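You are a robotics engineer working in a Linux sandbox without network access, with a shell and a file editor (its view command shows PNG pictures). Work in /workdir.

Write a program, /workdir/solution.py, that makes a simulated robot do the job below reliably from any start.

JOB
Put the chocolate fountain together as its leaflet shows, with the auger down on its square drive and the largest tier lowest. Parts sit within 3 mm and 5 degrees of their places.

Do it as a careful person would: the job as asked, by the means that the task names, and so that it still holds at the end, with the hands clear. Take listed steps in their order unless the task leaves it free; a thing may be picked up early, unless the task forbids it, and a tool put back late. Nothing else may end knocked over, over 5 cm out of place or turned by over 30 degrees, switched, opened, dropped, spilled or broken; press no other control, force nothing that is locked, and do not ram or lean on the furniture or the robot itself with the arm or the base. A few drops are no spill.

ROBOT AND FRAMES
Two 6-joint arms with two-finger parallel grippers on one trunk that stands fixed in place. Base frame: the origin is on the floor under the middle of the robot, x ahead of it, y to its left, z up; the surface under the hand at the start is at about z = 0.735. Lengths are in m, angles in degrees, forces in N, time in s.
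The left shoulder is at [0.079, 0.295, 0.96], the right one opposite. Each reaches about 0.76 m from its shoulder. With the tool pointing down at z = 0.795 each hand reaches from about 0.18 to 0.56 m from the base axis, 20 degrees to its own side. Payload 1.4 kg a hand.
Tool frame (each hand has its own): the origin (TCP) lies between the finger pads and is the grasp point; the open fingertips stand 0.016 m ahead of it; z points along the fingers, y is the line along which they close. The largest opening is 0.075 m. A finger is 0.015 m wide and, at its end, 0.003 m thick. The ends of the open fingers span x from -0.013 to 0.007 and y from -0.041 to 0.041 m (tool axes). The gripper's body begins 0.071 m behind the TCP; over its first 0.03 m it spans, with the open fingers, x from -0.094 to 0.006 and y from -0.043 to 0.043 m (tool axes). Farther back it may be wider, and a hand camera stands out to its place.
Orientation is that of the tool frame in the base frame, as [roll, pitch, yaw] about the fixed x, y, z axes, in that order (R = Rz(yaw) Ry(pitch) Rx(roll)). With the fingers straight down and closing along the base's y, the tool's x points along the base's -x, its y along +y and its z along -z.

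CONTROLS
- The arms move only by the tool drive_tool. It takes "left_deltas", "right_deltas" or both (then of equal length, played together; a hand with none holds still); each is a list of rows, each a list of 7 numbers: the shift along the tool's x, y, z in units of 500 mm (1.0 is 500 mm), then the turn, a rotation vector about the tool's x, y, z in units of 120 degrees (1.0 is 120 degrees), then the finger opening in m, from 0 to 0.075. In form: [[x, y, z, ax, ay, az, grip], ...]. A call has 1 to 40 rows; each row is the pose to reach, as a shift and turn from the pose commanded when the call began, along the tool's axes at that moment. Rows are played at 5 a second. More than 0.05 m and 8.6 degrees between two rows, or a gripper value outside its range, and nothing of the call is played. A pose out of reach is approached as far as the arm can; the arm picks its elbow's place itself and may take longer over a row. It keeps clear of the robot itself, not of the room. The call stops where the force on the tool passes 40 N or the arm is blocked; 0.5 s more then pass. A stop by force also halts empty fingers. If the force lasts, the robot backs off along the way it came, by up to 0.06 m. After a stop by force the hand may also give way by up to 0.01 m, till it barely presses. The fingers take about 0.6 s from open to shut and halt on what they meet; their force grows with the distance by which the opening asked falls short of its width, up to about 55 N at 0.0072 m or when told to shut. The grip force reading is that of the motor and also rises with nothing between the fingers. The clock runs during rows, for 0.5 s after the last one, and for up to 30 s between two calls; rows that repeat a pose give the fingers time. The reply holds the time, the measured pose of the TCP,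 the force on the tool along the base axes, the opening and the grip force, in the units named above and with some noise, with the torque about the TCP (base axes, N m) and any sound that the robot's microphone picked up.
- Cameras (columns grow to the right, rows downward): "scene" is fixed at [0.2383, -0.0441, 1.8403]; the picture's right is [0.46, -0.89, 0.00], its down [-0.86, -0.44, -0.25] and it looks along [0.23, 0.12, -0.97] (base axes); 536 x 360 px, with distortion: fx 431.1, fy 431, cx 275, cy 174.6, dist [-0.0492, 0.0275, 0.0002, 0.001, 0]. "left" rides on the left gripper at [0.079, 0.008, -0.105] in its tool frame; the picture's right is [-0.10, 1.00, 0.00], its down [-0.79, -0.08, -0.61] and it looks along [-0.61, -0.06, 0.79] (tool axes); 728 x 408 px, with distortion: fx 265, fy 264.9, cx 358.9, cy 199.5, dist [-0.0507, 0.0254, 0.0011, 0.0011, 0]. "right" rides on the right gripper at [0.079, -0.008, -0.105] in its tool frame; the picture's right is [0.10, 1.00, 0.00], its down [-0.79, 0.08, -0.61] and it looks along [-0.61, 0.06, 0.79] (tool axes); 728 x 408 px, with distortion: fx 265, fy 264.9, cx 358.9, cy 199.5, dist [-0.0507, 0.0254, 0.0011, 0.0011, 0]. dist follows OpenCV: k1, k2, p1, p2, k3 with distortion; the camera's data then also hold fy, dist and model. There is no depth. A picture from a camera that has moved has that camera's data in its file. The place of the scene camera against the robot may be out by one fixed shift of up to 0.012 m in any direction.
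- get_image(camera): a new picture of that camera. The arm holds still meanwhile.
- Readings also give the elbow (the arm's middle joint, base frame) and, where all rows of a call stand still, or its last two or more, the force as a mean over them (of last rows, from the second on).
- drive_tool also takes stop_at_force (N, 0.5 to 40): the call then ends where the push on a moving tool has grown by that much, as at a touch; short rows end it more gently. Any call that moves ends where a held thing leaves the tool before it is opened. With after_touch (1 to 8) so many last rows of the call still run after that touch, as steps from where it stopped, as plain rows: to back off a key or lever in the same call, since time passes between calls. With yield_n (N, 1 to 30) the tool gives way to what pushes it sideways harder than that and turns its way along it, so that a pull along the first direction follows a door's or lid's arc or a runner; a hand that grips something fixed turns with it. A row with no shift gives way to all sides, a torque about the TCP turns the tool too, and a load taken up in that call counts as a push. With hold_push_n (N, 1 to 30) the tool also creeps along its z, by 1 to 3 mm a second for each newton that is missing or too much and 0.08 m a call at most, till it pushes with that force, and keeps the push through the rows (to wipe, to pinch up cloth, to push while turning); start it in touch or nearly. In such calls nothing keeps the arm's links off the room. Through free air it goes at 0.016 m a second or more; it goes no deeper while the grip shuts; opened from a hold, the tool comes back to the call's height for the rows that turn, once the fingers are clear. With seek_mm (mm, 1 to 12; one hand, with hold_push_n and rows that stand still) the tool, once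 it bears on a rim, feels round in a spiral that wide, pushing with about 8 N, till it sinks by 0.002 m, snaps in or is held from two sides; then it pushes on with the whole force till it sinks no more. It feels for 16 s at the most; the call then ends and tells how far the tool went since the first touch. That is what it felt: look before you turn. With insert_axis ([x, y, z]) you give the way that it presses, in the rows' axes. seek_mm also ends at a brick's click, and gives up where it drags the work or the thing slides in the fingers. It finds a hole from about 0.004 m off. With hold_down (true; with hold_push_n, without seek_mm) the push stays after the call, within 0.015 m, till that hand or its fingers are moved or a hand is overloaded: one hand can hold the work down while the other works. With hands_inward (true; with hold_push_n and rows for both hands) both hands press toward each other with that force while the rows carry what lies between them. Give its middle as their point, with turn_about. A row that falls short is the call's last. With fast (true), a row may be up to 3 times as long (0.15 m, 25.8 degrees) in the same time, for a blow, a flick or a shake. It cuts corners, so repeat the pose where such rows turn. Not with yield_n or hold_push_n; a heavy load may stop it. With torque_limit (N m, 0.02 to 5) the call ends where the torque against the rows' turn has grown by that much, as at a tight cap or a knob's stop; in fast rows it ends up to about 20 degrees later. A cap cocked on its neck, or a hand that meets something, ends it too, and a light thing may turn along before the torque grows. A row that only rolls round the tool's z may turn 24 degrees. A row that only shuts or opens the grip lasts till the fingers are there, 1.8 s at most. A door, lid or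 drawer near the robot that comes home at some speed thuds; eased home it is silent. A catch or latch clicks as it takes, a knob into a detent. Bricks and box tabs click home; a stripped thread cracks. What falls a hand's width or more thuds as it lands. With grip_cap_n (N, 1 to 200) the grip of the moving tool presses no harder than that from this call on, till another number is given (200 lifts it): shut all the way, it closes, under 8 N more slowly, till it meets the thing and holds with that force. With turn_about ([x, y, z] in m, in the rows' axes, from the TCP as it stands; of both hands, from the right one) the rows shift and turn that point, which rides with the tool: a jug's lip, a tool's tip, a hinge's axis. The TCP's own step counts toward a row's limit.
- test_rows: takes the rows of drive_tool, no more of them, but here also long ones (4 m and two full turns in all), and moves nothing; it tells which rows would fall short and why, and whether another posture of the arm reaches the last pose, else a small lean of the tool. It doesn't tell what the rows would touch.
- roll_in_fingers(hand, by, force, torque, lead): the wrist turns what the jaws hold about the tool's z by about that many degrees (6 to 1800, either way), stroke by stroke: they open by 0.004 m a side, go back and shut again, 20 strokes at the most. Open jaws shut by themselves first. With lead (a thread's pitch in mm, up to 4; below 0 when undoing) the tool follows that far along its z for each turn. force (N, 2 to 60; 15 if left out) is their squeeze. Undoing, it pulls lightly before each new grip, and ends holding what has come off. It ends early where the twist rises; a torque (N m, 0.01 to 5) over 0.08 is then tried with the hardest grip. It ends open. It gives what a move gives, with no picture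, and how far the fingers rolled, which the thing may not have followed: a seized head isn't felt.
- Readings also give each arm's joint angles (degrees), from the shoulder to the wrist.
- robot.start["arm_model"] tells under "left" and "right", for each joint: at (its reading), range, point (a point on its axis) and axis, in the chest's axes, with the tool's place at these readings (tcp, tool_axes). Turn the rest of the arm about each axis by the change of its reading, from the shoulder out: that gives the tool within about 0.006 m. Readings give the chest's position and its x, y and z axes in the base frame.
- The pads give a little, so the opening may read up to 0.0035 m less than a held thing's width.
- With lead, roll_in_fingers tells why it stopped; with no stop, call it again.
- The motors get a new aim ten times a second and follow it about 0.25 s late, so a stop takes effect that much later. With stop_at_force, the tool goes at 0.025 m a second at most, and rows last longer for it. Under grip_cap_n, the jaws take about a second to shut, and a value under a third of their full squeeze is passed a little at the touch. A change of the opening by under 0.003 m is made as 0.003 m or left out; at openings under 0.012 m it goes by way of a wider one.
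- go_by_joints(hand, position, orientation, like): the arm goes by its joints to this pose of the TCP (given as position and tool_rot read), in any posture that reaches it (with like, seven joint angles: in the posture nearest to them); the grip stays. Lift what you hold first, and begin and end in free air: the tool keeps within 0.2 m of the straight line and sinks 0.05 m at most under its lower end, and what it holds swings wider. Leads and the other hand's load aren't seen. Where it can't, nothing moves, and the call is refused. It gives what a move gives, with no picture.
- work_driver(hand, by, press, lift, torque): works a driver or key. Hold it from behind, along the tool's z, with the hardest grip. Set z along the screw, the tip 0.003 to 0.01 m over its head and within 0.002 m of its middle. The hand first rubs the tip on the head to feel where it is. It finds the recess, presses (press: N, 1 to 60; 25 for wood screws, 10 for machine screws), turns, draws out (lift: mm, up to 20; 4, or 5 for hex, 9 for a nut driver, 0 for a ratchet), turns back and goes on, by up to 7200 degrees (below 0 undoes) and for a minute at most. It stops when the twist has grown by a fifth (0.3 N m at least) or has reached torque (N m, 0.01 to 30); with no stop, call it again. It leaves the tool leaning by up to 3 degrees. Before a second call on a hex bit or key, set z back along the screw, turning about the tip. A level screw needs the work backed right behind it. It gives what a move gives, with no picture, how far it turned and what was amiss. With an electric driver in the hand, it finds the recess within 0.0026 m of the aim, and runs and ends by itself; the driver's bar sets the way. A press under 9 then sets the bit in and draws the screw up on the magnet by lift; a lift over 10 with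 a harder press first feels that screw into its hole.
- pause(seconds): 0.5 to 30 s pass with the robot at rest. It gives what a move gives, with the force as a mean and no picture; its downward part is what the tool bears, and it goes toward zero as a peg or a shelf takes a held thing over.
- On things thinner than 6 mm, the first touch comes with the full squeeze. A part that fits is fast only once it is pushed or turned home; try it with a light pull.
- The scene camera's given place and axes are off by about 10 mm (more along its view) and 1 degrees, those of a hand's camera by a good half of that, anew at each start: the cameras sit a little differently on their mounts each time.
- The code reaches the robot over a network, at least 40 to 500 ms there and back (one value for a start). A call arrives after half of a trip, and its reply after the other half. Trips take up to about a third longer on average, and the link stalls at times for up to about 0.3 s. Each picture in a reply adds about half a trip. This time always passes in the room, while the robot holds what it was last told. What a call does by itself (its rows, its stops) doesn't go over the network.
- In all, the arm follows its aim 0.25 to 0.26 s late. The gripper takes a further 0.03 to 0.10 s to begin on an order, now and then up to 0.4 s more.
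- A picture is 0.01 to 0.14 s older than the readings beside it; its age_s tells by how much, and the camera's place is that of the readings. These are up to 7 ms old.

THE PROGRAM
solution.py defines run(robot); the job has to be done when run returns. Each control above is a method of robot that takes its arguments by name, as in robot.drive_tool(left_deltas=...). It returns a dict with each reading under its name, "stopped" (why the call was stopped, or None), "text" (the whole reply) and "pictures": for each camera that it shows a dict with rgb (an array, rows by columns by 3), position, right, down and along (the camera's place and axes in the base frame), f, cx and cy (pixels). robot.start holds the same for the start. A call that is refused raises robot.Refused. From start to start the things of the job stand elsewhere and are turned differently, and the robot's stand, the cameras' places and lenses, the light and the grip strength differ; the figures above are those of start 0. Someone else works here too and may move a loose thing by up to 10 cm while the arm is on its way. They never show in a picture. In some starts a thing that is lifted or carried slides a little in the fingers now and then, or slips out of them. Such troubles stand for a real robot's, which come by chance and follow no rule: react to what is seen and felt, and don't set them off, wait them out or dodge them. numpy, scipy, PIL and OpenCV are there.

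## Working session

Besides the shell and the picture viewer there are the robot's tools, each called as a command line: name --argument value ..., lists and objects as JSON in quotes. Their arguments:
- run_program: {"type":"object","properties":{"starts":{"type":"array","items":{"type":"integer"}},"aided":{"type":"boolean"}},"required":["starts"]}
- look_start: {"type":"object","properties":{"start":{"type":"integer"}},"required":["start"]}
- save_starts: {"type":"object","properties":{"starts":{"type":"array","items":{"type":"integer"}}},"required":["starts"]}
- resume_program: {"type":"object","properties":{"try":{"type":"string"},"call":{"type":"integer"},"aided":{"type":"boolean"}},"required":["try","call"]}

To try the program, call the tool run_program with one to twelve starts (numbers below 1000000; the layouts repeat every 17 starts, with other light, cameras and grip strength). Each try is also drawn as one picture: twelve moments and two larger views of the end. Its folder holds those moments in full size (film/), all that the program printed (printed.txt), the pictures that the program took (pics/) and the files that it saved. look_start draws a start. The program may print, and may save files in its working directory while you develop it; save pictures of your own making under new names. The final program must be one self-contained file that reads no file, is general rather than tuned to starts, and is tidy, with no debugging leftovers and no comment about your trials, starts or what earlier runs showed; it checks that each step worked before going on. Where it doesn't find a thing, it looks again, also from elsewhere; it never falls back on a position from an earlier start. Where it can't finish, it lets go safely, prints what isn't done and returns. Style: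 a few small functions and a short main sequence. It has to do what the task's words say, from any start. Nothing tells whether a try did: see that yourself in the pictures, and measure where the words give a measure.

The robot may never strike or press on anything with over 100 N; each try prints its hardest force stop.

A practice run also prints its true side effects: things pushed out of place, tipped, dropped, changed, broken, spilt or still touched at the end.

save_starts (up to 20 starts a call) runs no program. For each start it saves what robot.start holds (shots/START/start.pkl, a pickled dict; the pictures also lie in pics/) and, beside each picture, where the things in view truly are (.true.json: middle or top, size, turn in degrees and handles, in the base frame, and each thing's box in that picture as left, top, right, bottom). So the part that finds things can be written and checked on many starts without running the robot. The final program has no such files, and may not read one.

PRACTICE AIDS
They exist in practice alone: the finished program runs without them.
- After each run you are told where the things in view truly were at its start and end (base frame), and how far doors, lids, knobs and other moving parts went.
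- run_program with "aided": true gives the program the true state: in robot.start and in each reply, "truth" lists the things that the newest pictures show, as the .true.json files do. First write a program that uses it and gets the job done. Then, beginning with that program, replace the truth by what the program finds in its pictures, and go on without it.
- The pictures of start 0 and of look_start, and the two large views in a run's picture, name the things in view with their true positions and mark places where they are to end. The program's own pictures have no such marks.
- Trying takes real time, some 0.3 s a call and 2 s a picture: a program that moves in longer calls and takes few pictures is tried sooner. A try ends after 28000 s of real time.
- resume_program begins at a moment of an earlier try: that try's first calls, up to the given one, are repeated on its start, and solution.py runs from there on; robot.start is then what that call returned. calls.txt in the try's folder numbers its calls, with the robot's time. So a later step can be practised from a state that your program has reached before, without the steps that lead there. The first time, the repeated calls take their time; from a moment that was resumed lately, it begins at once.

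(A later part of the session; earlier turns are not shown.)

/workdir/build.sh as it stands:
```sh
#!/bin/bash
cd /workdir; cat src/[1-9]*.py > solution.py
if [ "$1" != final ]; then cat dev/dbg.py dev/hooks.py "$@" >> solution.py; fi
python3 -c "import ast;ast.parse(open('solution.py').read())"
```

```bash
cd /workdir && cat src/5_motion.py
```

```text
# ---------------------------------------------------------------- moving

# What each arm's controller keeps out of, going by its own readings.
KEEP_OUT = box((-200, 165), (-465, 465), (788, 880))
FURNITURE = [box((-900, 900), (-1500, 1500), (-200, -12)), box((-167, 167), (-382, 382), (-200, 0))]
LEAFLET = Convex((x, y, z) for x, z in ((183, -12), (340, 255), (520, 255), (520, -12)) for y in (-320, 320))
SHAKE = np.outer([0.6, -0.6, 0.5, -0.5, 0.4, -0.3, 0.2, 0], [0.4, 0.4, 0.4, 1, 1, 1]) * DEG


class Trouble(Exception):
    """A step didn't work out."""


class Obstacles:
    """What an arm has to keep clear of: the furniture, some things, and the other arm in some postures."""

    def __init__(self, world, arm, things=None, other_at=None):
        mat, other = world.mat.at(), world.other(arm)
        self.arm, self.solids = arm, [(inv(mat), solid) for solid in [LEAFLET, *FURNITURE]]
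        self.solids += [(arm.root.local @ inv(arm.root.at()), KEEP_OUT), (inv(world.trunk), SHELF)]
        clouds = [apply(T, shape.cloud) for T, shape in things or world.things(arm.held)]
        if not world.auger.known:
            clouds.append(apply(world.holder(), AUGER.cloud))
        for q in [other.joints()] if other_at is None else other_at:
            clouds += [apply(T, body.cloud) for T, body in other.bodies(q, OPEN)]
        self.cloud = np.vstack(clouds)

    def clearance(self, q, gap, load=None):
        """The least distance of the arm, and of a load given as (pose in the hand, shape), from all this."""
        bodies = self.arm.bodies(q, gap)
        if load:
            bodies.append((self.arm.tool(q) @ load[0], load[1].hull))
        own = np.vstack([apply(T, body.corners) for T, body in bodies])
        return min([body.distance(inv(T), self.cloud) for T, body in bodies]
                   + [solid.distance(back, own) for back, solid in self.solids])


def in_steps(arm, corners, shift, turn):
    """Joint angles on straight lines between the corners, at most a shift and a turn of the tool apart."""
    path = []
    for a, b in zip(corners, corners[1:]):
        probes = [arm.tool(q) for q in np.linspace(a, b, 7)]
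        moves = 6 * np.array([offset(*pair) for pair in zip(probes, probes[1:])])
        count = max(norm(moves[:, :3], axis=1).max() / shift, norm(moves[:, 3:], axis=1).max() / turn)
        path += list(np.linspace(a, b, int(count) + 2)[1:])
    return path


def drive(world, arm, corners, pace=0.035):
    """Leads an arm through true joint angles, and checks that it got through and kept its load."""
    aims = [q - arm.droop(q) for q in corners] or [arm.aim]
    aims = in_steps(arm, [arm.aim, *aims], pace, min(7.5, 220 * pace) * DEG)
    for first in range(0, len(aims), 40):
        start, *poses = [arm.chain(q, arm.root.local)[6] for q in [arm.aim, *aims[first:first + 40]]]
        rows, gap = [[*offset(start, T) / np.repeat([0.5, 120 * DEG], 3), arm.grip] for T in poses], arm.gap
        world.read(world.robot.drive_tool(**{arm.side + "_deltas": np.array(rows).tolist()}))
        arm.aim = aims[first:first + 40][-1]
        stopped = world.reply["stopped"] or abs(arm.aim - arm.q).max() > 10 * DEG
        for halted in world.arms if stopped else []:
            halted.aim, halted.lead = halted.q, np.zeros(3)
        if arm.held and arm.gap < 0.85 * gap:
            lost, arm.held = arm.held, None
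            lost.known = False
            set_grip(world, arm, opening(lost.shape))
            raise Trouble("it slipped out of the fingers")
        if stopped:
            raise Trouble("the arm was stopped on its way")
    if arm.held:
        arm.held.loosen(0.1, 0.1, 0.2)


def reach(arm, T):
    q = arm.solve(T)
    if q is None:
        raise Trouble("a pose is out of reach")
    return q


def slide(world, arm, T, shake=0.0):
    """Moves the tool along a straight line; a fading shake near the end frees the joints from friction."""
    start = arm.tool(arm.aim + arm.droop(arm.aim))
    way = offset(start, pose(arm.lead) @ T)
    shares = np.linspace(0, 1, max(int(norm(way[:3]) / 0.01) + 2, len(SHAKE)))[1:]
    line = np.array([reach(arm, nudged(start, share * way)) for share in [*shares, 1]])
    line[-len(SHAKE):] += shake * SHAKE
    drive(world, arm, line)


def settle(world, arm, T, within, point=np.zeros(3)):
    """Brings a point of the tool within some mm, by axis, of its place at T. Learns how far the command must lead."""
    for _ in range(4):
        near = norm(offset(arm.at(), T)[:3]) < 0.02
        slide(world, arm, T, shake=1.0)
        miss = apply(T, point) - apply(arm.at(), point)
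        if norm(miss / within) < MM:
            break
        arm.lead = np.clip(arm.lead + 0.4 * near * miss * min(within) / within, -8 * MM, 8 * MM)


def back_off(world, arm):
    """Draws an empty hand back along the straight line that leaves it most room."""
    start, obstacles, options = arm.at(), Obstacles(world, arm), []
    for rise, far in product((0.1, 0.6, 1.5, 100), (0.04, 0.08)):
        way = unit(rise * UP - unit(start[:3, 2] * (1, 1, 0)))
        line = [arm.solve(pose(way * d) @ start) for d in np.linspace(0.01, far, 5)]
        if all(q is not None for q in line):
            options.append((sum(1 / max(obstacles.clearance(q, arm.gap), MM) for q in line), tuple(way * far)))
    if options and obstacles.clearance(arm.joints(), arm.gap) < 0.03:
        slide(world, arm, pose(min(options)[1]) @ start)


def travel(world, arm, T):
    """Takes the tool to a pose by a way that is clear of everything."""
    ends, obstacles = [arm.joints(), reach(arm, T)], Obstacles(world, arm)
    load = arm.held and (inv(arm.at()) @ arm.held.at(), arm.held.shape)
    gap = arm.gap if arm.held else max(arm.gap, arm.grip)
    rooms = [obstacles.clearance(q, gap, load) - 2 * MM for q in ends]

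    def clear(q):
        need = min(0.03, *(room + 0.03 * norm(q - end) for room, end in zip(rooms, ends)))
        return obstacles.clearance(q, gap, load) > need

    for attempt in range(600):
        scale = min(1, attempt / 60)
        shifts = [scale * (RANDOM.normal(size=3) * 0.07 * scale + UP * RANDOM.uniform(0, 0.3)) for _ in ends]
        turns = RANDOM.normal(size=(2, 3)) * 0.3 * scale ** 2
        vias = [arm.solve(pose(shift) @ arm.tool(q) @ pose(turn=turn)) for shift, turn, q in zip(shifts, turns, ends)]
        corners = [q for q in vias if q is not None] + ends[1:]
        if all(map(clear, RANDOM.permutation(in_steps(arm, ends[:1] + corners, 0.02, 5 * DEG)))):
            arm.lead = np.zeros(3)
            return drive(world, arm, corners, 0.028 if arm.held else 0.04)
    raise Trouble("no clear way was found")


def set_grip(world, arm, gap):
    arm.grip = gap
    drive(world, arm, [])


def park(world, arm):
    T = hand_pose((0.30, 0.44 * arm.sign, 1.06), 0, 20 * DEG)
    if norm(offset(arm.at(), T)[:3]) > 0.03:
        travel(world, arm, T)


def hand_pose(point, heading, tilt):
    """The tool at a point, its fingers swung from straight down by tilt toward a heading."""
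    return pose(point, UP * heading) @ pose(turn=(0, np.pi - tilt, 0))


def viewpoint(world, arm, points, apart=(), other_at=None, steep=0.6, but=None):
    """The best tool pose, and its merit, from which to see some points, unlike the given ways of looking."""
    target, obstacles, other = points.mean(0), Obstacles(world, arm, other_at=other_at), world.other(arm)
    blockers = world.things(but) + [b for q in (other_at or [])[:1] for b in other.bodies(q, 0.04)]
    headings, tilts, options = range(-180, 180, 15), range(-15, 61, 15), []
    for heading, tilt, far, aside in product(headings, tilts, (0.2, 0.25, 0.31), (-0.5, 0, 0.5)):
        T = hand_pose(target, heading * DEG, tilt * DEG)
        way = unit(np.array([-0.36, aside, 1]))
        T = T @ pose(-far * way - arm.camera.local[:3, 3])
        way = T[:3, :3] @ way
        merit = (-3 * far - abs(way[2] + steep) - 0.2 * abs(aside)
                 - sum((unit(way[:2]) @ unit(a[:2])) ** 2 for a in apart))
        options.append((merit, T))
    for merit, T in sorted(options, key=lambda option: -option[0]):
        q = arm.solve(T)
        if (q is not None and arm.room(q) > 5 * DEG and obstacles.clearance(q, OPEN) > 0.035
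                and unhidden((T @ arm.camera.local)[:3, 3], points, blockers).mean() > 0.6):
            return merit, T
    return -np.inf, None
```

```bash
cd /workdir && cat src/6_job.py
```

```text
# ---------------------------------------------------------------- planning grips

# Where a part can be pinched: height on its axis and width there. The first place serves for mounting it.
GRIPS = {BASIN: [(0.013, 0.040)], AUGER: [(0.161, 0.0094), (0.011, 0.018)], TUBE: [(0.046, 0.0324)],
         CROWN: [(0.017, 0.0558)], LARGE: [(0.0275, 0.042)], MEDIUM: [(0.0275, 0.042)], SMALL: [(0.0275, 0.042)]}
# How far above its seat a part meets the boss, drive or spigot that centres it.
GATES = {BASIN: 0.012, AUGER: 0.018, TUBE: 0.01, CROWN: 0.01, LARGE: 0.024, MEDIUM: 0.024, SMALL: 0.024}
# The height of a tube's foot in the fountain at which its bore meets the auger's flight.
FLIGHT_GATE = 0.202
PINCH = 0.011
HOVER = 0.06
TILTS = np.r_[-90:45:5, 45:65:2.5, 65:105:5]


def opening(shape):
    return min(OPEN, GRIPS[shape][0][1] + 0.023)


def pinches(world, shape):
    """The tool's poses in a part's frame that pinch it, by arm, and by place and tilt against the part's axis."""
    grips = {}
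    for (height, width), tilt in product(GRIPS[shape], TILTS):
        grip = hand_pose(UP * height, 0, tilt * DEG) @ pose(-UP * PINCH)
        if all(finger.distance(inv(grip @ pose((0, side * (width / 2 + MM), 0))), shape.cloud) > 0
               for side, finger in FINGERS):
            grips.update({(arm, (height, tilt)): grip for arm in world.arms})
    return grips


def over(tool, distance):
    """A tool pose raised as steeply as the plane between the fingers allows."""
    return pose(distance * unit(UP - tool[2, 1] * tool[:3, 1])) @ tool


def stances(world, part, T, grips, ahead=False, lift=HOVER):
    """For each grip, the cost and tool pose of the best way to have a part at pose T and straight above it."""
    obstacles, best = {arm: Obstacles(world, arm, world.things(part, ahead), []) for arm in world.arms}, {}
    for ((arm, tilt), grip), heading in product(grips.items(), range(0, 360, 10 if T[2, 2] > 0.9 else 5)):
        tool = T @ pose(turn=UP * heading * DEG) @ grip
        if tool[2, 2] > -0.3 or arm.solve(tool) is None:
            continue
        qs = [arm.solve(over(tool, height)) for height in (0, 0.04, lift + 5 * MM)]
        if any(q is None for q in qs):
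            continue
        key = arm, tilt, heading % 90 * (part.shape is AUGER)
        poor_view = 4 * (tool[2, 0] + 0.4) ** 2 if part.shape is AUGER else (tool[2, 0] + 0.65) ** 2
        cost = 8 * DEG / min(map(arm.room, qs)) + poor_view + 0.4 * (qs[0][0] ** 4 + (qs[0][4] - np.pi / 2) ** 2)
        if cost + 0.32 < best.get(key, [np.inf])[0]:
            room = min(obstacles[arm].clearance(q, opening(part.shape)) for q in qs[:2])
            cost += 0.008 / np.clip(room, MM, 0.025) + max(1 - room / MM, 0)
            if room > -2 * MM and cost < best.get(key, [np.inf])[0]:
                best[key] = cost, tool
    return best


def effort(world, part, ahead=False):
    """The cost of the easiest way to pick a part up."""
    picks = stances(world, part, part.at(), pinches(world, part.shape), ahead)
    return min((cost for cost, _ in picks.values()), default=np.inf)


def cheapest(picks, puts):
    """Cost, arm and both tool poses of the best grip that serves for picking up and for putting down."""
    moves = [(picks[key][0] + puts[key][0], key[0], picks[key][1], puts[key][1]) for key in picks if key in puts]
    return min(moves, key=lambda move: move[0], default=(np.inf,))


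def support(world, part):
    """The part of the fountain whose boss, drive or spigot centres a part."""
    below = [p for p in world.parts if p.placed and p.shape in (BASE, BASIN, TUBE) and p.level < part.level]
    return world.base if part is world.auger else below[-1]


def seat(world, part):
    below = support(world, part)
    return below.at() @ pose(UP * (part.level - below.level), UP * (world.drive_turn or 0))


def on_axis(world, T, within):
    return norm((T - world.base.at())[:2, 3]) < within


def headroom(world, T):
    """How far a part has to rise from pose T to be clear of the things there."""
    if not on_axis(world, T, 0.03):
        return np.clip(BOARD + 0.14 - T[2, 3], 0, HOVER)
    top = max(0.08, *(p.level + p.shape.height for p in world.parts if p.placed))
    return max(world.base.at()[2, 3] + top + 0.014 - T[2, 3], 0)


def free_spots(world, part):
    """Poses on the board in which a part can be left, the handiest first."""
    shape, options = part.shape, []
    others = KDTree(np.vstack([apply(T, thing.cloud)[:, :2] for T, thing in world.things(part)]))
    extent, count = np.r_[MAT - 0.6 * shape.radius - 0.01, 0], int(8000 * shape.radius) + 50
    for spot in apply(world.mat.at(), RANDOM.uniform(-1, 1, (count, 3)) * extent):
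        lies = RANDOM.uniform() < {AUGER: 1, TUBE: 0.5, CROWN: 0.3}.get(shape, 0)
        T = lying(shape, spot, RANDOM.uniform(0, 7)) @ pose(turn=UP * RANDOM.uniform(0, 7)) if lies else pose(spot)
        room = others.query(apply(T, shape.cloud)[:, :2])[0].min()
        if room > 0.02 and world.on_board(apply(T, np.outer([0, shape.height], UP)), 0.02).all():
            options.append((0.5 * abs(spot[0] - 0.42) - min(room, 0.07) + RANDOM.uniform(0, 0.04), T))
    holder = [world.holder() @ pose(turn=UP * turn * DEG) for turn in (0, 30, 60) if shape is AUGER]
    return holder + [T for _, T in sorted(options, key=lambda option: option[0])[:24]]


def plan(world, part, picks, mounts):
    """The arm, its poses for picking and putting, and a spot to regrip at, or None if the seat is the better goal."""
    best = (*cheapest(picks, mounts if part is world.due else {}), None)
    if best[0] > 6:
        regrips = pinches(world, part.shape)
        mounts = mountings(world, part, regrips)
        regrips = {key[:2]: regrips[key[:2]] for key in mounts}
        grips = {key[:2]: inv(part.at() @ pose(turn=UP * key[2] * DEG)) @ tool for key, (_, tool) in picks.items()}
        for count, spot in enumerate(free_spots(world, part)):
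            move = cheapest(picks, stances(world, part, spot, grips))
            if move[0] < best[0]:
                onward = cheapest(stances(world, part, spot, regrips, True), mounts)
                best = min(best, (2 + max(move[0], min(onward[0], 30)), *move[1:], spot), key=lambda m: m[0])
            if best[0] < 5 + count / 2:
                break
    if best[0] == np.inf:
        part.known = bool(part.parent)
        raise Trouble("no grip was found")
    return best[1:]


def mountings(world, part, grips):
    """The stances for putting a part on its seat."""
    T, lowest = seat(world, part), GRIPS[part.shape][0][0] - 0.05
    grips = {key: grip for key, grip in grips.items() if grip[2, 0] < -0.15 and grip[2, 3] > lowest}
    return stances(world, part, T, grips, True, headroom(world, T))


# ---------------------------------------------------------------- the job

SURVEY = [(0.34, 0.39, 1.0, -55, -2), (0.38, 0.12, 1.0, -40, 10), (0.43, 0.27, 1.0, 25, 10),
          (0.34, 0.28, 1.01, 82, -10), (0.225, 0.22, 1.01, 5, 3)]


def tour(world, arm, stray):
    """Pictures from over an arm's half of the table; the places stray at random by the given measure."""
    park(world, world.other(arm))
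    arm.grip = OPEN
    for x, y, z, heading, tilt in SURVEY:
        for scale in np.linspace(stray, 2, 30):
            T = nudged(hand_pose((x, y * arm.sign, z), heading * arm.sign * DEG, tilt * DEG),
                       scale * RANDOM.normal(size=6) * spread(40, 25, 8, 15))
            q = arm.solve(T) if T[2, 3] > 0.97 else None
            if q is not None and (not world.mat.known or Obstacles(world, arm).clearance(q, OPEN) > 0.035):
                travel(world, arm, T)
                yield world.snap(arm)
                break


def survey(world):
    """Looks over the table with the free hands, and finds the parts that aren't where they were thought to be."""
    views = [view for arm in world.arms if not arm.held for view in tour(world, arm, float(world.mat.known))]
    if not world.mat.known:
        world.calibrate(views)
    for attempt in range(3):
        world.review(views)
        if world.known() == world.parts:
            break
        world.find(views)
        if attempt == 1 and world.due and world.base.known and not world.due.known:
            world.recover(views, world.due)
    world.review(views, 1.0)
    world.stale = False


def measure_drive(world):
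    """Finds how the square drive is turned from the edges of its top, at which a free hand looks from above."""
    x, y = np.mgrid[-10:10.1:0.25, -10:10.1:0.25] * MM
    top = np.dstack([x, y, np.full_like(x, 0.08)])
    points = apply(world.base.at(), top[40, 24:57])
    options = [(*viewpoint(world, arm, points, other_at=[], steep=1), arm) for arm in world.arms if not arm.held]
    _, T, arm = best_of(options)
    if T is None:
        raise Trouble("the drive can't be looked at")
    park(world, world.other(arm))
    arm.grip = OPEN
    travel(world, arm, T)
    view = world.look(arm)
    patch = sample(view.rgb, view.project(apply(inv(view.T) @ world.base.at(), top))).mean(2)
    slopes = (np.dstack(np.gradient(patch)) @ (1, 1j))[np.hypot(x, y) < 9 * MM]
    squareness = np.average(np.exp(4j * np.angle(slopes)), weights=abs(slopes) ** 2 + 1e-9)
    if abs(squareness) < 0.25 or not view.match[world.basin] > 0.4:
        world.stale = True
        raise Trouble("the drive's square isn't to be seen")
    world.drive_turn = np.angle(squareness) / 4


def pick(world, part):
    """Grips a part so that it can go on to its seat, or else to a spot for regripping."""
    grips = pinches(world, part.shape)
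    arm, tool, _, _ = plan(world, part, stances(world, part, part.at(), grips), mountings(world, part, grips))
    grip = inv(part.at()) @ tool
    height, width = min(GRIPS[part.shape], key=lambda place: abs(place[0] - grip[2, 3]))
    park(world, world.other(arm))
    arm.grip = opening(part.shape)
    travel(world, arm, over(tool, HOVER))
    world.rest(part, part.at())
    for above, within in ((0.012, (2.5, 2.5, 3.5)), (0, (1.5, 1.5, 2))):
        if world.look(arm).match[part] < 0.35:
            part.known = False
            raise Trouble("it is no longer where it was")
        if seated(world, part):
            return
        settle(world, arm, over(part.at() @ grip, above), within)
    set_grip(world, arm, 0.0)
    if abs(arm.gap - width) > 4 * MM:
        part.known = False
        set_grip(world, arm, opening(part.shape))
        raise Trouble("the fingers missed it")
    part.take(arm, height)
    world.look(arm)
    if on_axis(world, part.at(), 0.008) and part.at()[2, 2] > np.cos(15 * DEG):
        set_down(world, arm, holding(arm, arm.at(), seat(world, part)))


def holding(arm, tool, T):
    """The pose, near that of tool, at which the held part has the foot and the axis of T."""
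    grip = inv(arm.at()) @ arm.held.at()
    there = tool @ grip
    there = pose(turn=np.cross(there[:3, 2], T[:3, 2])) @ there
    there[:3, 3] = T[:3, 3]
    if arm.held.shape is AUGER:
        there = there @ pose(turn=UP * ((offset(there, T)[5] + np.pi / 4) % (np.pi / 2) - np.pi / 4))
    return there @ inv(grip)


def watchers(world, arm, tool):
    """Brings the free hand to where its camera sees the goal from another side. Gives the arms that see it."""
    other, goal = world.other(arm), world.goal.at()
    sweep = [reach(arm, pose(UP * height) @ tool) for height in np.linspace(0, headroom(world, goal), 3)]
    merit, T = viewpoint(world, other, apply(goal, arm.held.shape.cloud), [tool[:3, 2]], sweep, 0.45, arm.held)
    if merit < -2:
        return [arm]
    other.grip = OPEN
    travel(world, other, T)
    return [arm, other]


def watch(world, part, eyes):
    """Looks at a held part and what it is to go on. Gives its height over the goal."""
    fountain = [p for p in world.parts if p.placed]
    for p in fountain[1:]:
        p.loosen(0.15, 0.05, 0.2)
    views = [world.look(eye) for eye in eyes]
    shares = [view.match[p] for view in views for p in fountain if view.match[p] >= 0]
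    if world.goal.parent and max(shares, default=1) < 0.4:
        world.stale = True
        raise Trouble("the fountain is no longer where it was")
    return (part.at() - world.goal.at())[2, 3]


def track(world, part, height):
    """The pose of the held part at a height over the goal.

    A tube swerves round the top end of the auger's flight. At its gate a part keeps a little toward the hand, which
    gives way forward at a touch. Below it, it makes for the base's axis, so that the play of the fits doesn't add up.
    """
    goal, over_gate = world.goal.at(), (height - GATES[part.shape]) / MM
    swerve = np.interp(part.level + height - FLIGHT_GATE, (-0.01, -0.002), (0, 2 * MM)) * (part.shape is TUBE)
    back = np.interp(over_gate, (-10, -5, 8, 14), (0.5, 1.8, 1.8, 0)) * MM * (part.shape is not AUGER)
    inward = np.interp(over_gate, (-8, -4), (1, 0)) * (world.goal.parent is not None)
    shift = swerve * world.auger.at()[:2, 1] - back * part.parent.at()[:2, 2] + inward * (world.base.at() - goal)[:2, 3]
    return pose((*shift, height)) @ goal


def descend(world, arm, tool, start, floor, misses):
    """Lowers the held part in steps from one height over the goal to another, or till it catches.

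    The more often it has caught, the more it is turned and shifted in search of the fit, and the harder it is pressed.
    """
    part, level, lead, search = arm.held, start, np.zeros(3), np.clip(0.25 * (misses - 1), 0, 1)
    twist = (-1) ** misses * misses * (6 if part.shape is AUGER else 1) * DEG
    foot, stray = (inv(arm.at()) @ part.at())[:3, 3], np.r_[search * RANDOM.normal(size=2) * MM, 0, 0, 0, twist]
    settle(world, arm, holding(arm, tool, nudged(track(world, part, level), stray)), (1.2, 1.2, 4), foot)
    while True:
        miss = (part.at() - nudged(track(world, part, level), stray))[:3, 3]
        if level + miss[2] < floor + 1.2 * MM or miss[2] > (10 + 4 * search) * MM:
            return
        lead = np.clip(lead - 0.4 * miss, -4 * MM, 4 * MM) * (1, 1, 0)
        step = np.interp(norm(miss[:2]) / MM, (1, 2), (5, 2)) * MM + np.clip(start - level - 0.01, 0, 0.013)
        step = min(step, max(level - floor, 3 * MM))
        level, depth = level - step, 0.8 * max(miss[2] - 3 * MM, 0)
        T = pose(lead) @ holding(arm, tool, nudged(track(world, part, level + depth), stray))
        slide(world, arm, arm.pressing(reach(arm, T), depth), shake=0.8)


def lower(world, arm, tool, eyes):
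    """Lowers the held part onto the goal, halting for a look above each narrow place.

    Where it catches, it is lifted a little and aimed anew. Once it is well on what centres it, it may sink by itself.
    """
    part, gate = arm.held, GATES[arm.held.shape]
    halts = [gate + 8 * MM] + [FLIGHT_GATE - part.level + 6 * MM] * (part.shape is TUBE)
    height, caught, misses = watch(world, part, eyes), False, 0
    while misses < 8:
        floor = max((halt for halt in halts if halt < height - 0.01), default=0)
        descend(world, arm, tool, height + 5 * MM * caught, floor, misses)
        height = watch(world, part, eyes)
        if height < gate + (3 if misses > 3 and part is not world.auger else -5) * MM:
            return
        caught = height > floor + 4 * MM
        misses += caught
    raise Trouble("it doesn't go down")


def set_down(world, arm, tool, spot=None):
    """Lowers the held part onto its seat, or onto a spot on the board, and lets go of it."""
    part = arm.held
    world.goal.put(*((support(world, part), seat(world, part)) if spot is None else (None, spot)), np.zeros(6))
    eyes = watchers(world, arm, tool) if spot is None else [arm]
    lower(world, arm, tool, eyes)
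    part.leave(holding(arm, tool, world.goal.at()) @ inv(arm.at()) @ part.at())
    set_grip(world, arm, opening(part.shape))
    world.look(arm)
    back_off(world, arm)
    part.known = any([world.look(eye).match[part] > 0.4 for eye in eyes])


def carry(world, arm):
    """Puts the held part on its seat; or on the board, if its turn hasn't come or the grip doesn't serve."""
    part, grip = arm.held, inv(arm.held.at()) @ arm.at()
    _, _, tool, spot = plan(world, part, {(arm, 0, 0): (0, arm.at())}, mountings(world, part, {(arm, 0): grip}))
    park(world, world.other(arm))
    travel(world, arm, pose(UP * headroom(world, tool @ inv(grip))) @ tool)
    set_down(world, arm, tool, spot)


def retreat(world, arm):
    """Takes a hand, with what it holds, into free air."""
    if not arm.held:
        return back_off(world, arm)
    for rise in np.linspace(headroom(world, arm.held.at()), 0, 8):
        if arm.solve(pose(UP * rise + arm.lead) @ arm.at()) is not None:
            slide(world, arm, pose(UP * rise) @ arm.at(), shake=0.8)
            break
    world.look(arm)


def seated(world, part):
    """Whether a part is seen on its seat; if so, it counts as a piece of the fountain from now on.

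    The auger either stands on top of the drive or is down on it: a small rise is a misjudged turn of its flight.
    """
    T, is_auger = inv(seat(world, part)) @ part.at(), part is world.auger
    near = norm(T[:3, 3] / (6, 6, 7 if is_auger else 2.3)) < MM and T[2, 2] > np.cos(3.5 * DEG)
    if near and part.known and not part.parent:
        turn = np.arctan2(T[1, 0], T[0, 0]) - 2 * np.pi * T[2, 3] / (PITCH * MM)
        part.put(world.base, seat(world, part) @ pose(turn=UP * turn), spread(0.5, 0.3, 0.3, 6 * is_auger))
        part.placed = True
    return part.placed


def has_room(world, part):
    """Whether a part stands where the growing fountain leaves room to grip it."""
    if not (part.known and world.base.known) or part.parent:
        return False
    return not on_axis(world, part.at(), 0.2) or effort(world, part, True) <= max(1.8, effort(world, part) + 0.8)


def advance(world, part):
    """Does the next thing that a part needs."""
    holder = next((arm for arm in world.arms if arm.held), None)
    for arm in world.arms:
        retreat(world, arm)
    if world.stale or not (part.known and world.base.known):
        survey(world)
        if not (part.known and world.base.known):
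            raise Trouble("it or the base isn't to be seen")
    elif holder:
        carry(world, holder)
    elif part is world.auger and world.drive_turn is None:
        measure_drive(world)
    else:
        pick(world, part)


def let_go(world, arm):
    """Lowers the held part to whatever lies under it, and opens the hand."""
    part, obstacles, T = arm.held, Obstacles(world, arm), arm.at()
    for depth in np.arange(0, 0.4, 3 * MM):
        q = arm.solve(pose(-UP * depth) @ arm.at())
        if q is None or obstacles.clearance(q, arm.gap, (inv(arm.at()) @ part.at(), part.shape)) < 0:
            break
        T = arm.tool(q)
    slide(world, arm, T)
    part.leave(part.at())
    set_grip(world, arm, opening(part.shape))
    back_off(world, arm)


def withdraw(world, put_away):
    """Puts away a part that is still held, and takes both hands clear."""
    world.due = None
    for arm in world.arms:
        retreat(world, arm)
        if arm.held:
            put_away(world, arm)
    for arm in world.arms:
        park(world, arm)


def succeeds(title, step, world, detail):
    try:
        step(world, detail)
    except (Trouble, world.robot.Refused, ValueError, cv2.error) as trouble:
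        print(f"{title}: {trouble}")
        return False
    return True


def persist(world, part, done, patience):
    """Works on a part till done says so or the patience is spent. Gives whether it came about."""
    while not done(world, part):
        if patience <= 0:
            return False
        patience -= 1 if succeeds(part.name, advance, world, part) else 3
    return True


def run(robot):
    world = World(robot)
    for part in world.parts[3:]:
        persist(world, part, has_room, 5)
    for world.due in world.parts[1:]:
        if not persist(world, world.due, seated, 45):
            break
    if not any(succeeds("hands", withdraw, world, put_away) for put_away in (carry, carry, let_go, let_go)):
        print("Not done: taking the hands clear")
    missing = [part.name for part in world.parts if not part.placed]
    print("Not done: " + ", ".join(missing) if missing else "The fountain is complete.")
```

```bash
cd /workdir && cat dev/dbg.py dev/hooks.py | head -120; ./build.sh final && wc -l solution.py && grep -n "truth\|open(\|pickle" solution.py; cp solution.py bak/final021.py; ls runs | tail -20
```

```text
np.set_printoptions(precision=2,suppress=True,linewidth=200)
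def draw(w,view,k=1,txt=''):
    im=cv2.resize(np.uint8(view.rgb.clip(0,255)),None,fx=k,fy=k,interpolation=cv2.INTER_CUBIC)
    for p in [w.mat]+w.known():
        T=inv(view.T)@p.at();o=seen_outline(view,p.shape,T,view.hands+w.things(p),4);m=getattr(view,"match",{}).get(p,np.nan)
        col=(0,160,255) if m!=m else (0,255,0) if m>0.4 else (255,0,255)
        for u in view.project(apply(T,o[:,:3])): cv2.circle(im,tuple(np.round(((u+.5)*k-.5)*16).astype(int)),10,col,-1,cv2.LINE_AA,4)
    im=np.ascontiguousarray(im[::-1,::-1]);cv2.putText(im,str(txt),(5,20),0,0.6,(0,255,255),2)
    return im
def truth_name(p): return {'base':'fountain base'}.get(p.name,'tower tube' if 'tube' in p.name else p.name)


# ---- debug hooks
import pickle,time,traceback,os,builtins
CAP=800
DBG=dict(n=0,calls=0,truth={},t0=time.time())
def log(*a):
    with open('log.txt','a') as f: builtins.print(*a,file=f)
def print(*a):
    log('PRINT',*a);builtins.print(*a)
def note_truth(o,w):
    out=''
    for t in o.get('truth') or []:
        if 'board' in t['name'] or 'leaflet' in t['name']: continue
        k=(t['name'],tuple(t['centre']),t['tilt'],t['yaw'] if t['name'] in('auger','fountain base') else 0)
        if any(a.held and truth_name(a.held)==t['name'] and norm(middle(a.held.at(),a.held.shape)-t['centre'])<0.04 for a in w.arms):
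            out='T%s/%d'%((np.array(t['centre'])/MM).round().astype(int),t['tilt'])+('/%d'%k[3] if k[3] else '');continue
        L=DBG['truth'].setdefault(t['name'],[])
        if not any(norm(np.subtract(k[1],j[1]))<0.0019 and abs(k[2]-j[2])<2 and abs(k[3]-j[3])<3 for j in L[-(4 if 'tube' in k[0] else 1):]): L.append(k);log('      TRUTH',*k)
    return out
_snap=World.snap
def snap(self,arm):
    g=self.robot.get_image;got=[]
    class P:
        def get_image(_,camera): got.append(g(camera=camera));return got[0]
    r=self.robot;self.robot=P();v=_snap(self,arm);self.robot=r;DBG['calls']+=1
    v.n=DBG['n'];DBG['n']+=1;note_truth(got[0],self)
    pickle.dump(dict(side=arm.side,pic=got[0]['pictures'][arm.side],truth=got[0].get('truth'),read={k:x for k,x in self.reply.items() if k not in('pictures','truth','arm_model')},state=dump(self)),open('v%03d.pkl'%v.n,'wb'))
    return v
World.snap=snap
def frames_of(w): return [w.mat,*w.parts,w.goal]
def dump(w):
    F=[None,*w.arms,*frames_of(w)];plain=lambda o:{k:v for k,v in vars(o).items() if v is None or isinstance(v,(np.ndarray,np.generic,float,int,bool,str))}
    return dict(x=w.belief.x.copy(),P=w.belief.P.copy(),calls=DBG['calls'],w=plain(w),parts=[(F.index(p.parent),plain(p)) for p in frames_of(w)],arms=[(F.index(a.held),plain(a)) for a in w.arms])
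def restore(w,d):
    F=[None,*w.arms,*frames_of(w)];w.belief.x=d['x'].copy();w.belief.P=d['P'].copy();vars(w).update(d['w'])
    for p,(i,v) in zip(frames_of(w),d['parts']): vars(p).update(v);p.parent=F[i]
    for a,(i,v) in zip(w.arms,d['arms']): vars(a).update(v);a.held=F[i]
def rel(w,p,G=None):
    G=seat(w,p) if G is None else G;T=inv(G)@p.at();R=G[:3,:3]
    return '%s@%s t%s'%(p.name,(R@T[:3,3]/MM).round(1),((R@T[:3,2])[:2]/DEG).round(1))+(' y%.0f'%(np.arctan2(T[1,0],T[0,0])/DEG) if p.shape is AUGER else '')
_look=World.look
def look(self,arm,*a,**k):
    T0=arm.at();H=[(x,x.held,inv(x.at())@x.held.at()) for x in self.arms if x.held]
    v=_look(self,arm,*a,**k)
    log('    look',v.n,arm.side[0],'c%d'%DBG['calls'],' '.join('%s:%d'%(p.name[:4],m*100) for p,m in v.match.items() if m>=0),'d',((arm.at()-T0)[:3,3]/MM).round(1),*['%s dh%s'%(rel(self,p),(offset(G,inv(x.at())@p.at())[:5]/[MM,MM,MM,DEG,DEG]).round(1)) for x,p,G in H])
    cv2.imwrite('o%03d.jpg'%v.n,draw(self,v,1.5,v.n)[:,:,::-1])
    return v
World.look=look
_init=World.__init__
def init(self,robot):
    class R:
        def __getattr__(_,k): return getattr(robot,k)
        def drive_tool(_,**k): DBG['calls']+=1;return robot.drive_tool(**k)
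    _init(self,R())
World.__init__=init
_drive=drive
def drive(world,arm,corners,*a,**k):
    if DBG['calls']>CAP: raise SystemError('cap')
    try: return _drive(world,arm,corners,*a,**k)
    finally:
        o=world.reply
        e=((arm.at()-arm.tool(corners[-1]))[:3,3]/MM+arm.lead/MM).round(1) if len(corners) else ''
        near=arm.held and norm(arm.held.at()[:2,3]-world.goal.at()[:2,3])<0.03
        log('  drive',arm.side[0],'t%.0f/%.0f'%(o['clock'],time.time()-DBG['t0']),(arm.at()[:3,3]/MM).round().astype(int),'e',e,'L',(arm.lead/MM).round(1),'F',np.round(o[arm.side+'_wrist_force']).astype(int),'g%.1f/%.0f'%(arm.gap/MM,o[arm.side+'_finger_force']),rel(world,arm.held,world.goal.at()) if near else '',note_truth(o,world),('STOP '+o['stopped']) if o['stopped'] else '',*['NOTE '+l for l in o['text'].split('\n') if 'sound' in l or 'short' in l or 'heard' in l])
def traced(name,after=None):
    f=globals()[name]
    def g(*a,**k):
        log(name.upper(),*[getattr(x,'name',getattr(x,'side','')) for x in a[1:]],'c%d'%DBG['calls'],'rt%.0f'%(time.time()-DBG['t0']))
        r=f(*a,**k)
        if after: log(' =',name,after(r,*a))
        return r
    globals()[name]=g
traced('survey',lambda r,w,*a:[(p.name,middle(p.at(),p.shape).round(3).tolist(),round(np.arccos(min(1,p.at()[2,2]))/DEG)) if p.known else p.name+' MISSING' for p in w.parts if not(p.placed and p.parent)])
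traced('measure_drive',lambda r,w:w.drive_turn/DEG)
traced('plan',lambda r,w,p,pk,m:(r[0].side,'tilts',[round(np.arctan2(-T[2,0],-T[2,2])/DEG) for T in r[1:3]],'q',[(r[0].solve(T)/DEG).round() for T in r[1:3] if r[0].solve(T) is not None],'cost %.1f'%cheapest(pk,m)[0],'' if r[3] is None else 'STAGE %s'%r[3][:3,2:].T))
traced('pick');traced('carry');traced('set_down',lambda r,w,*a:[rel(w,p) for p in w.parts if not p.placed][0]);traced('descend');traced('withdraw')
np.set_printoptions(precision=2,suppress=True,linewidth=200)
1469 solution.py
020_start114
020_start115
020_start116
020_start117
020_start118
020_start119
020_start120
020_start121
021_start122
021_start123
021_start124
021_start125
021_start126
021_start127
021_start128
021_start129
021_start130
021_start131
021_start132
021_start133
```

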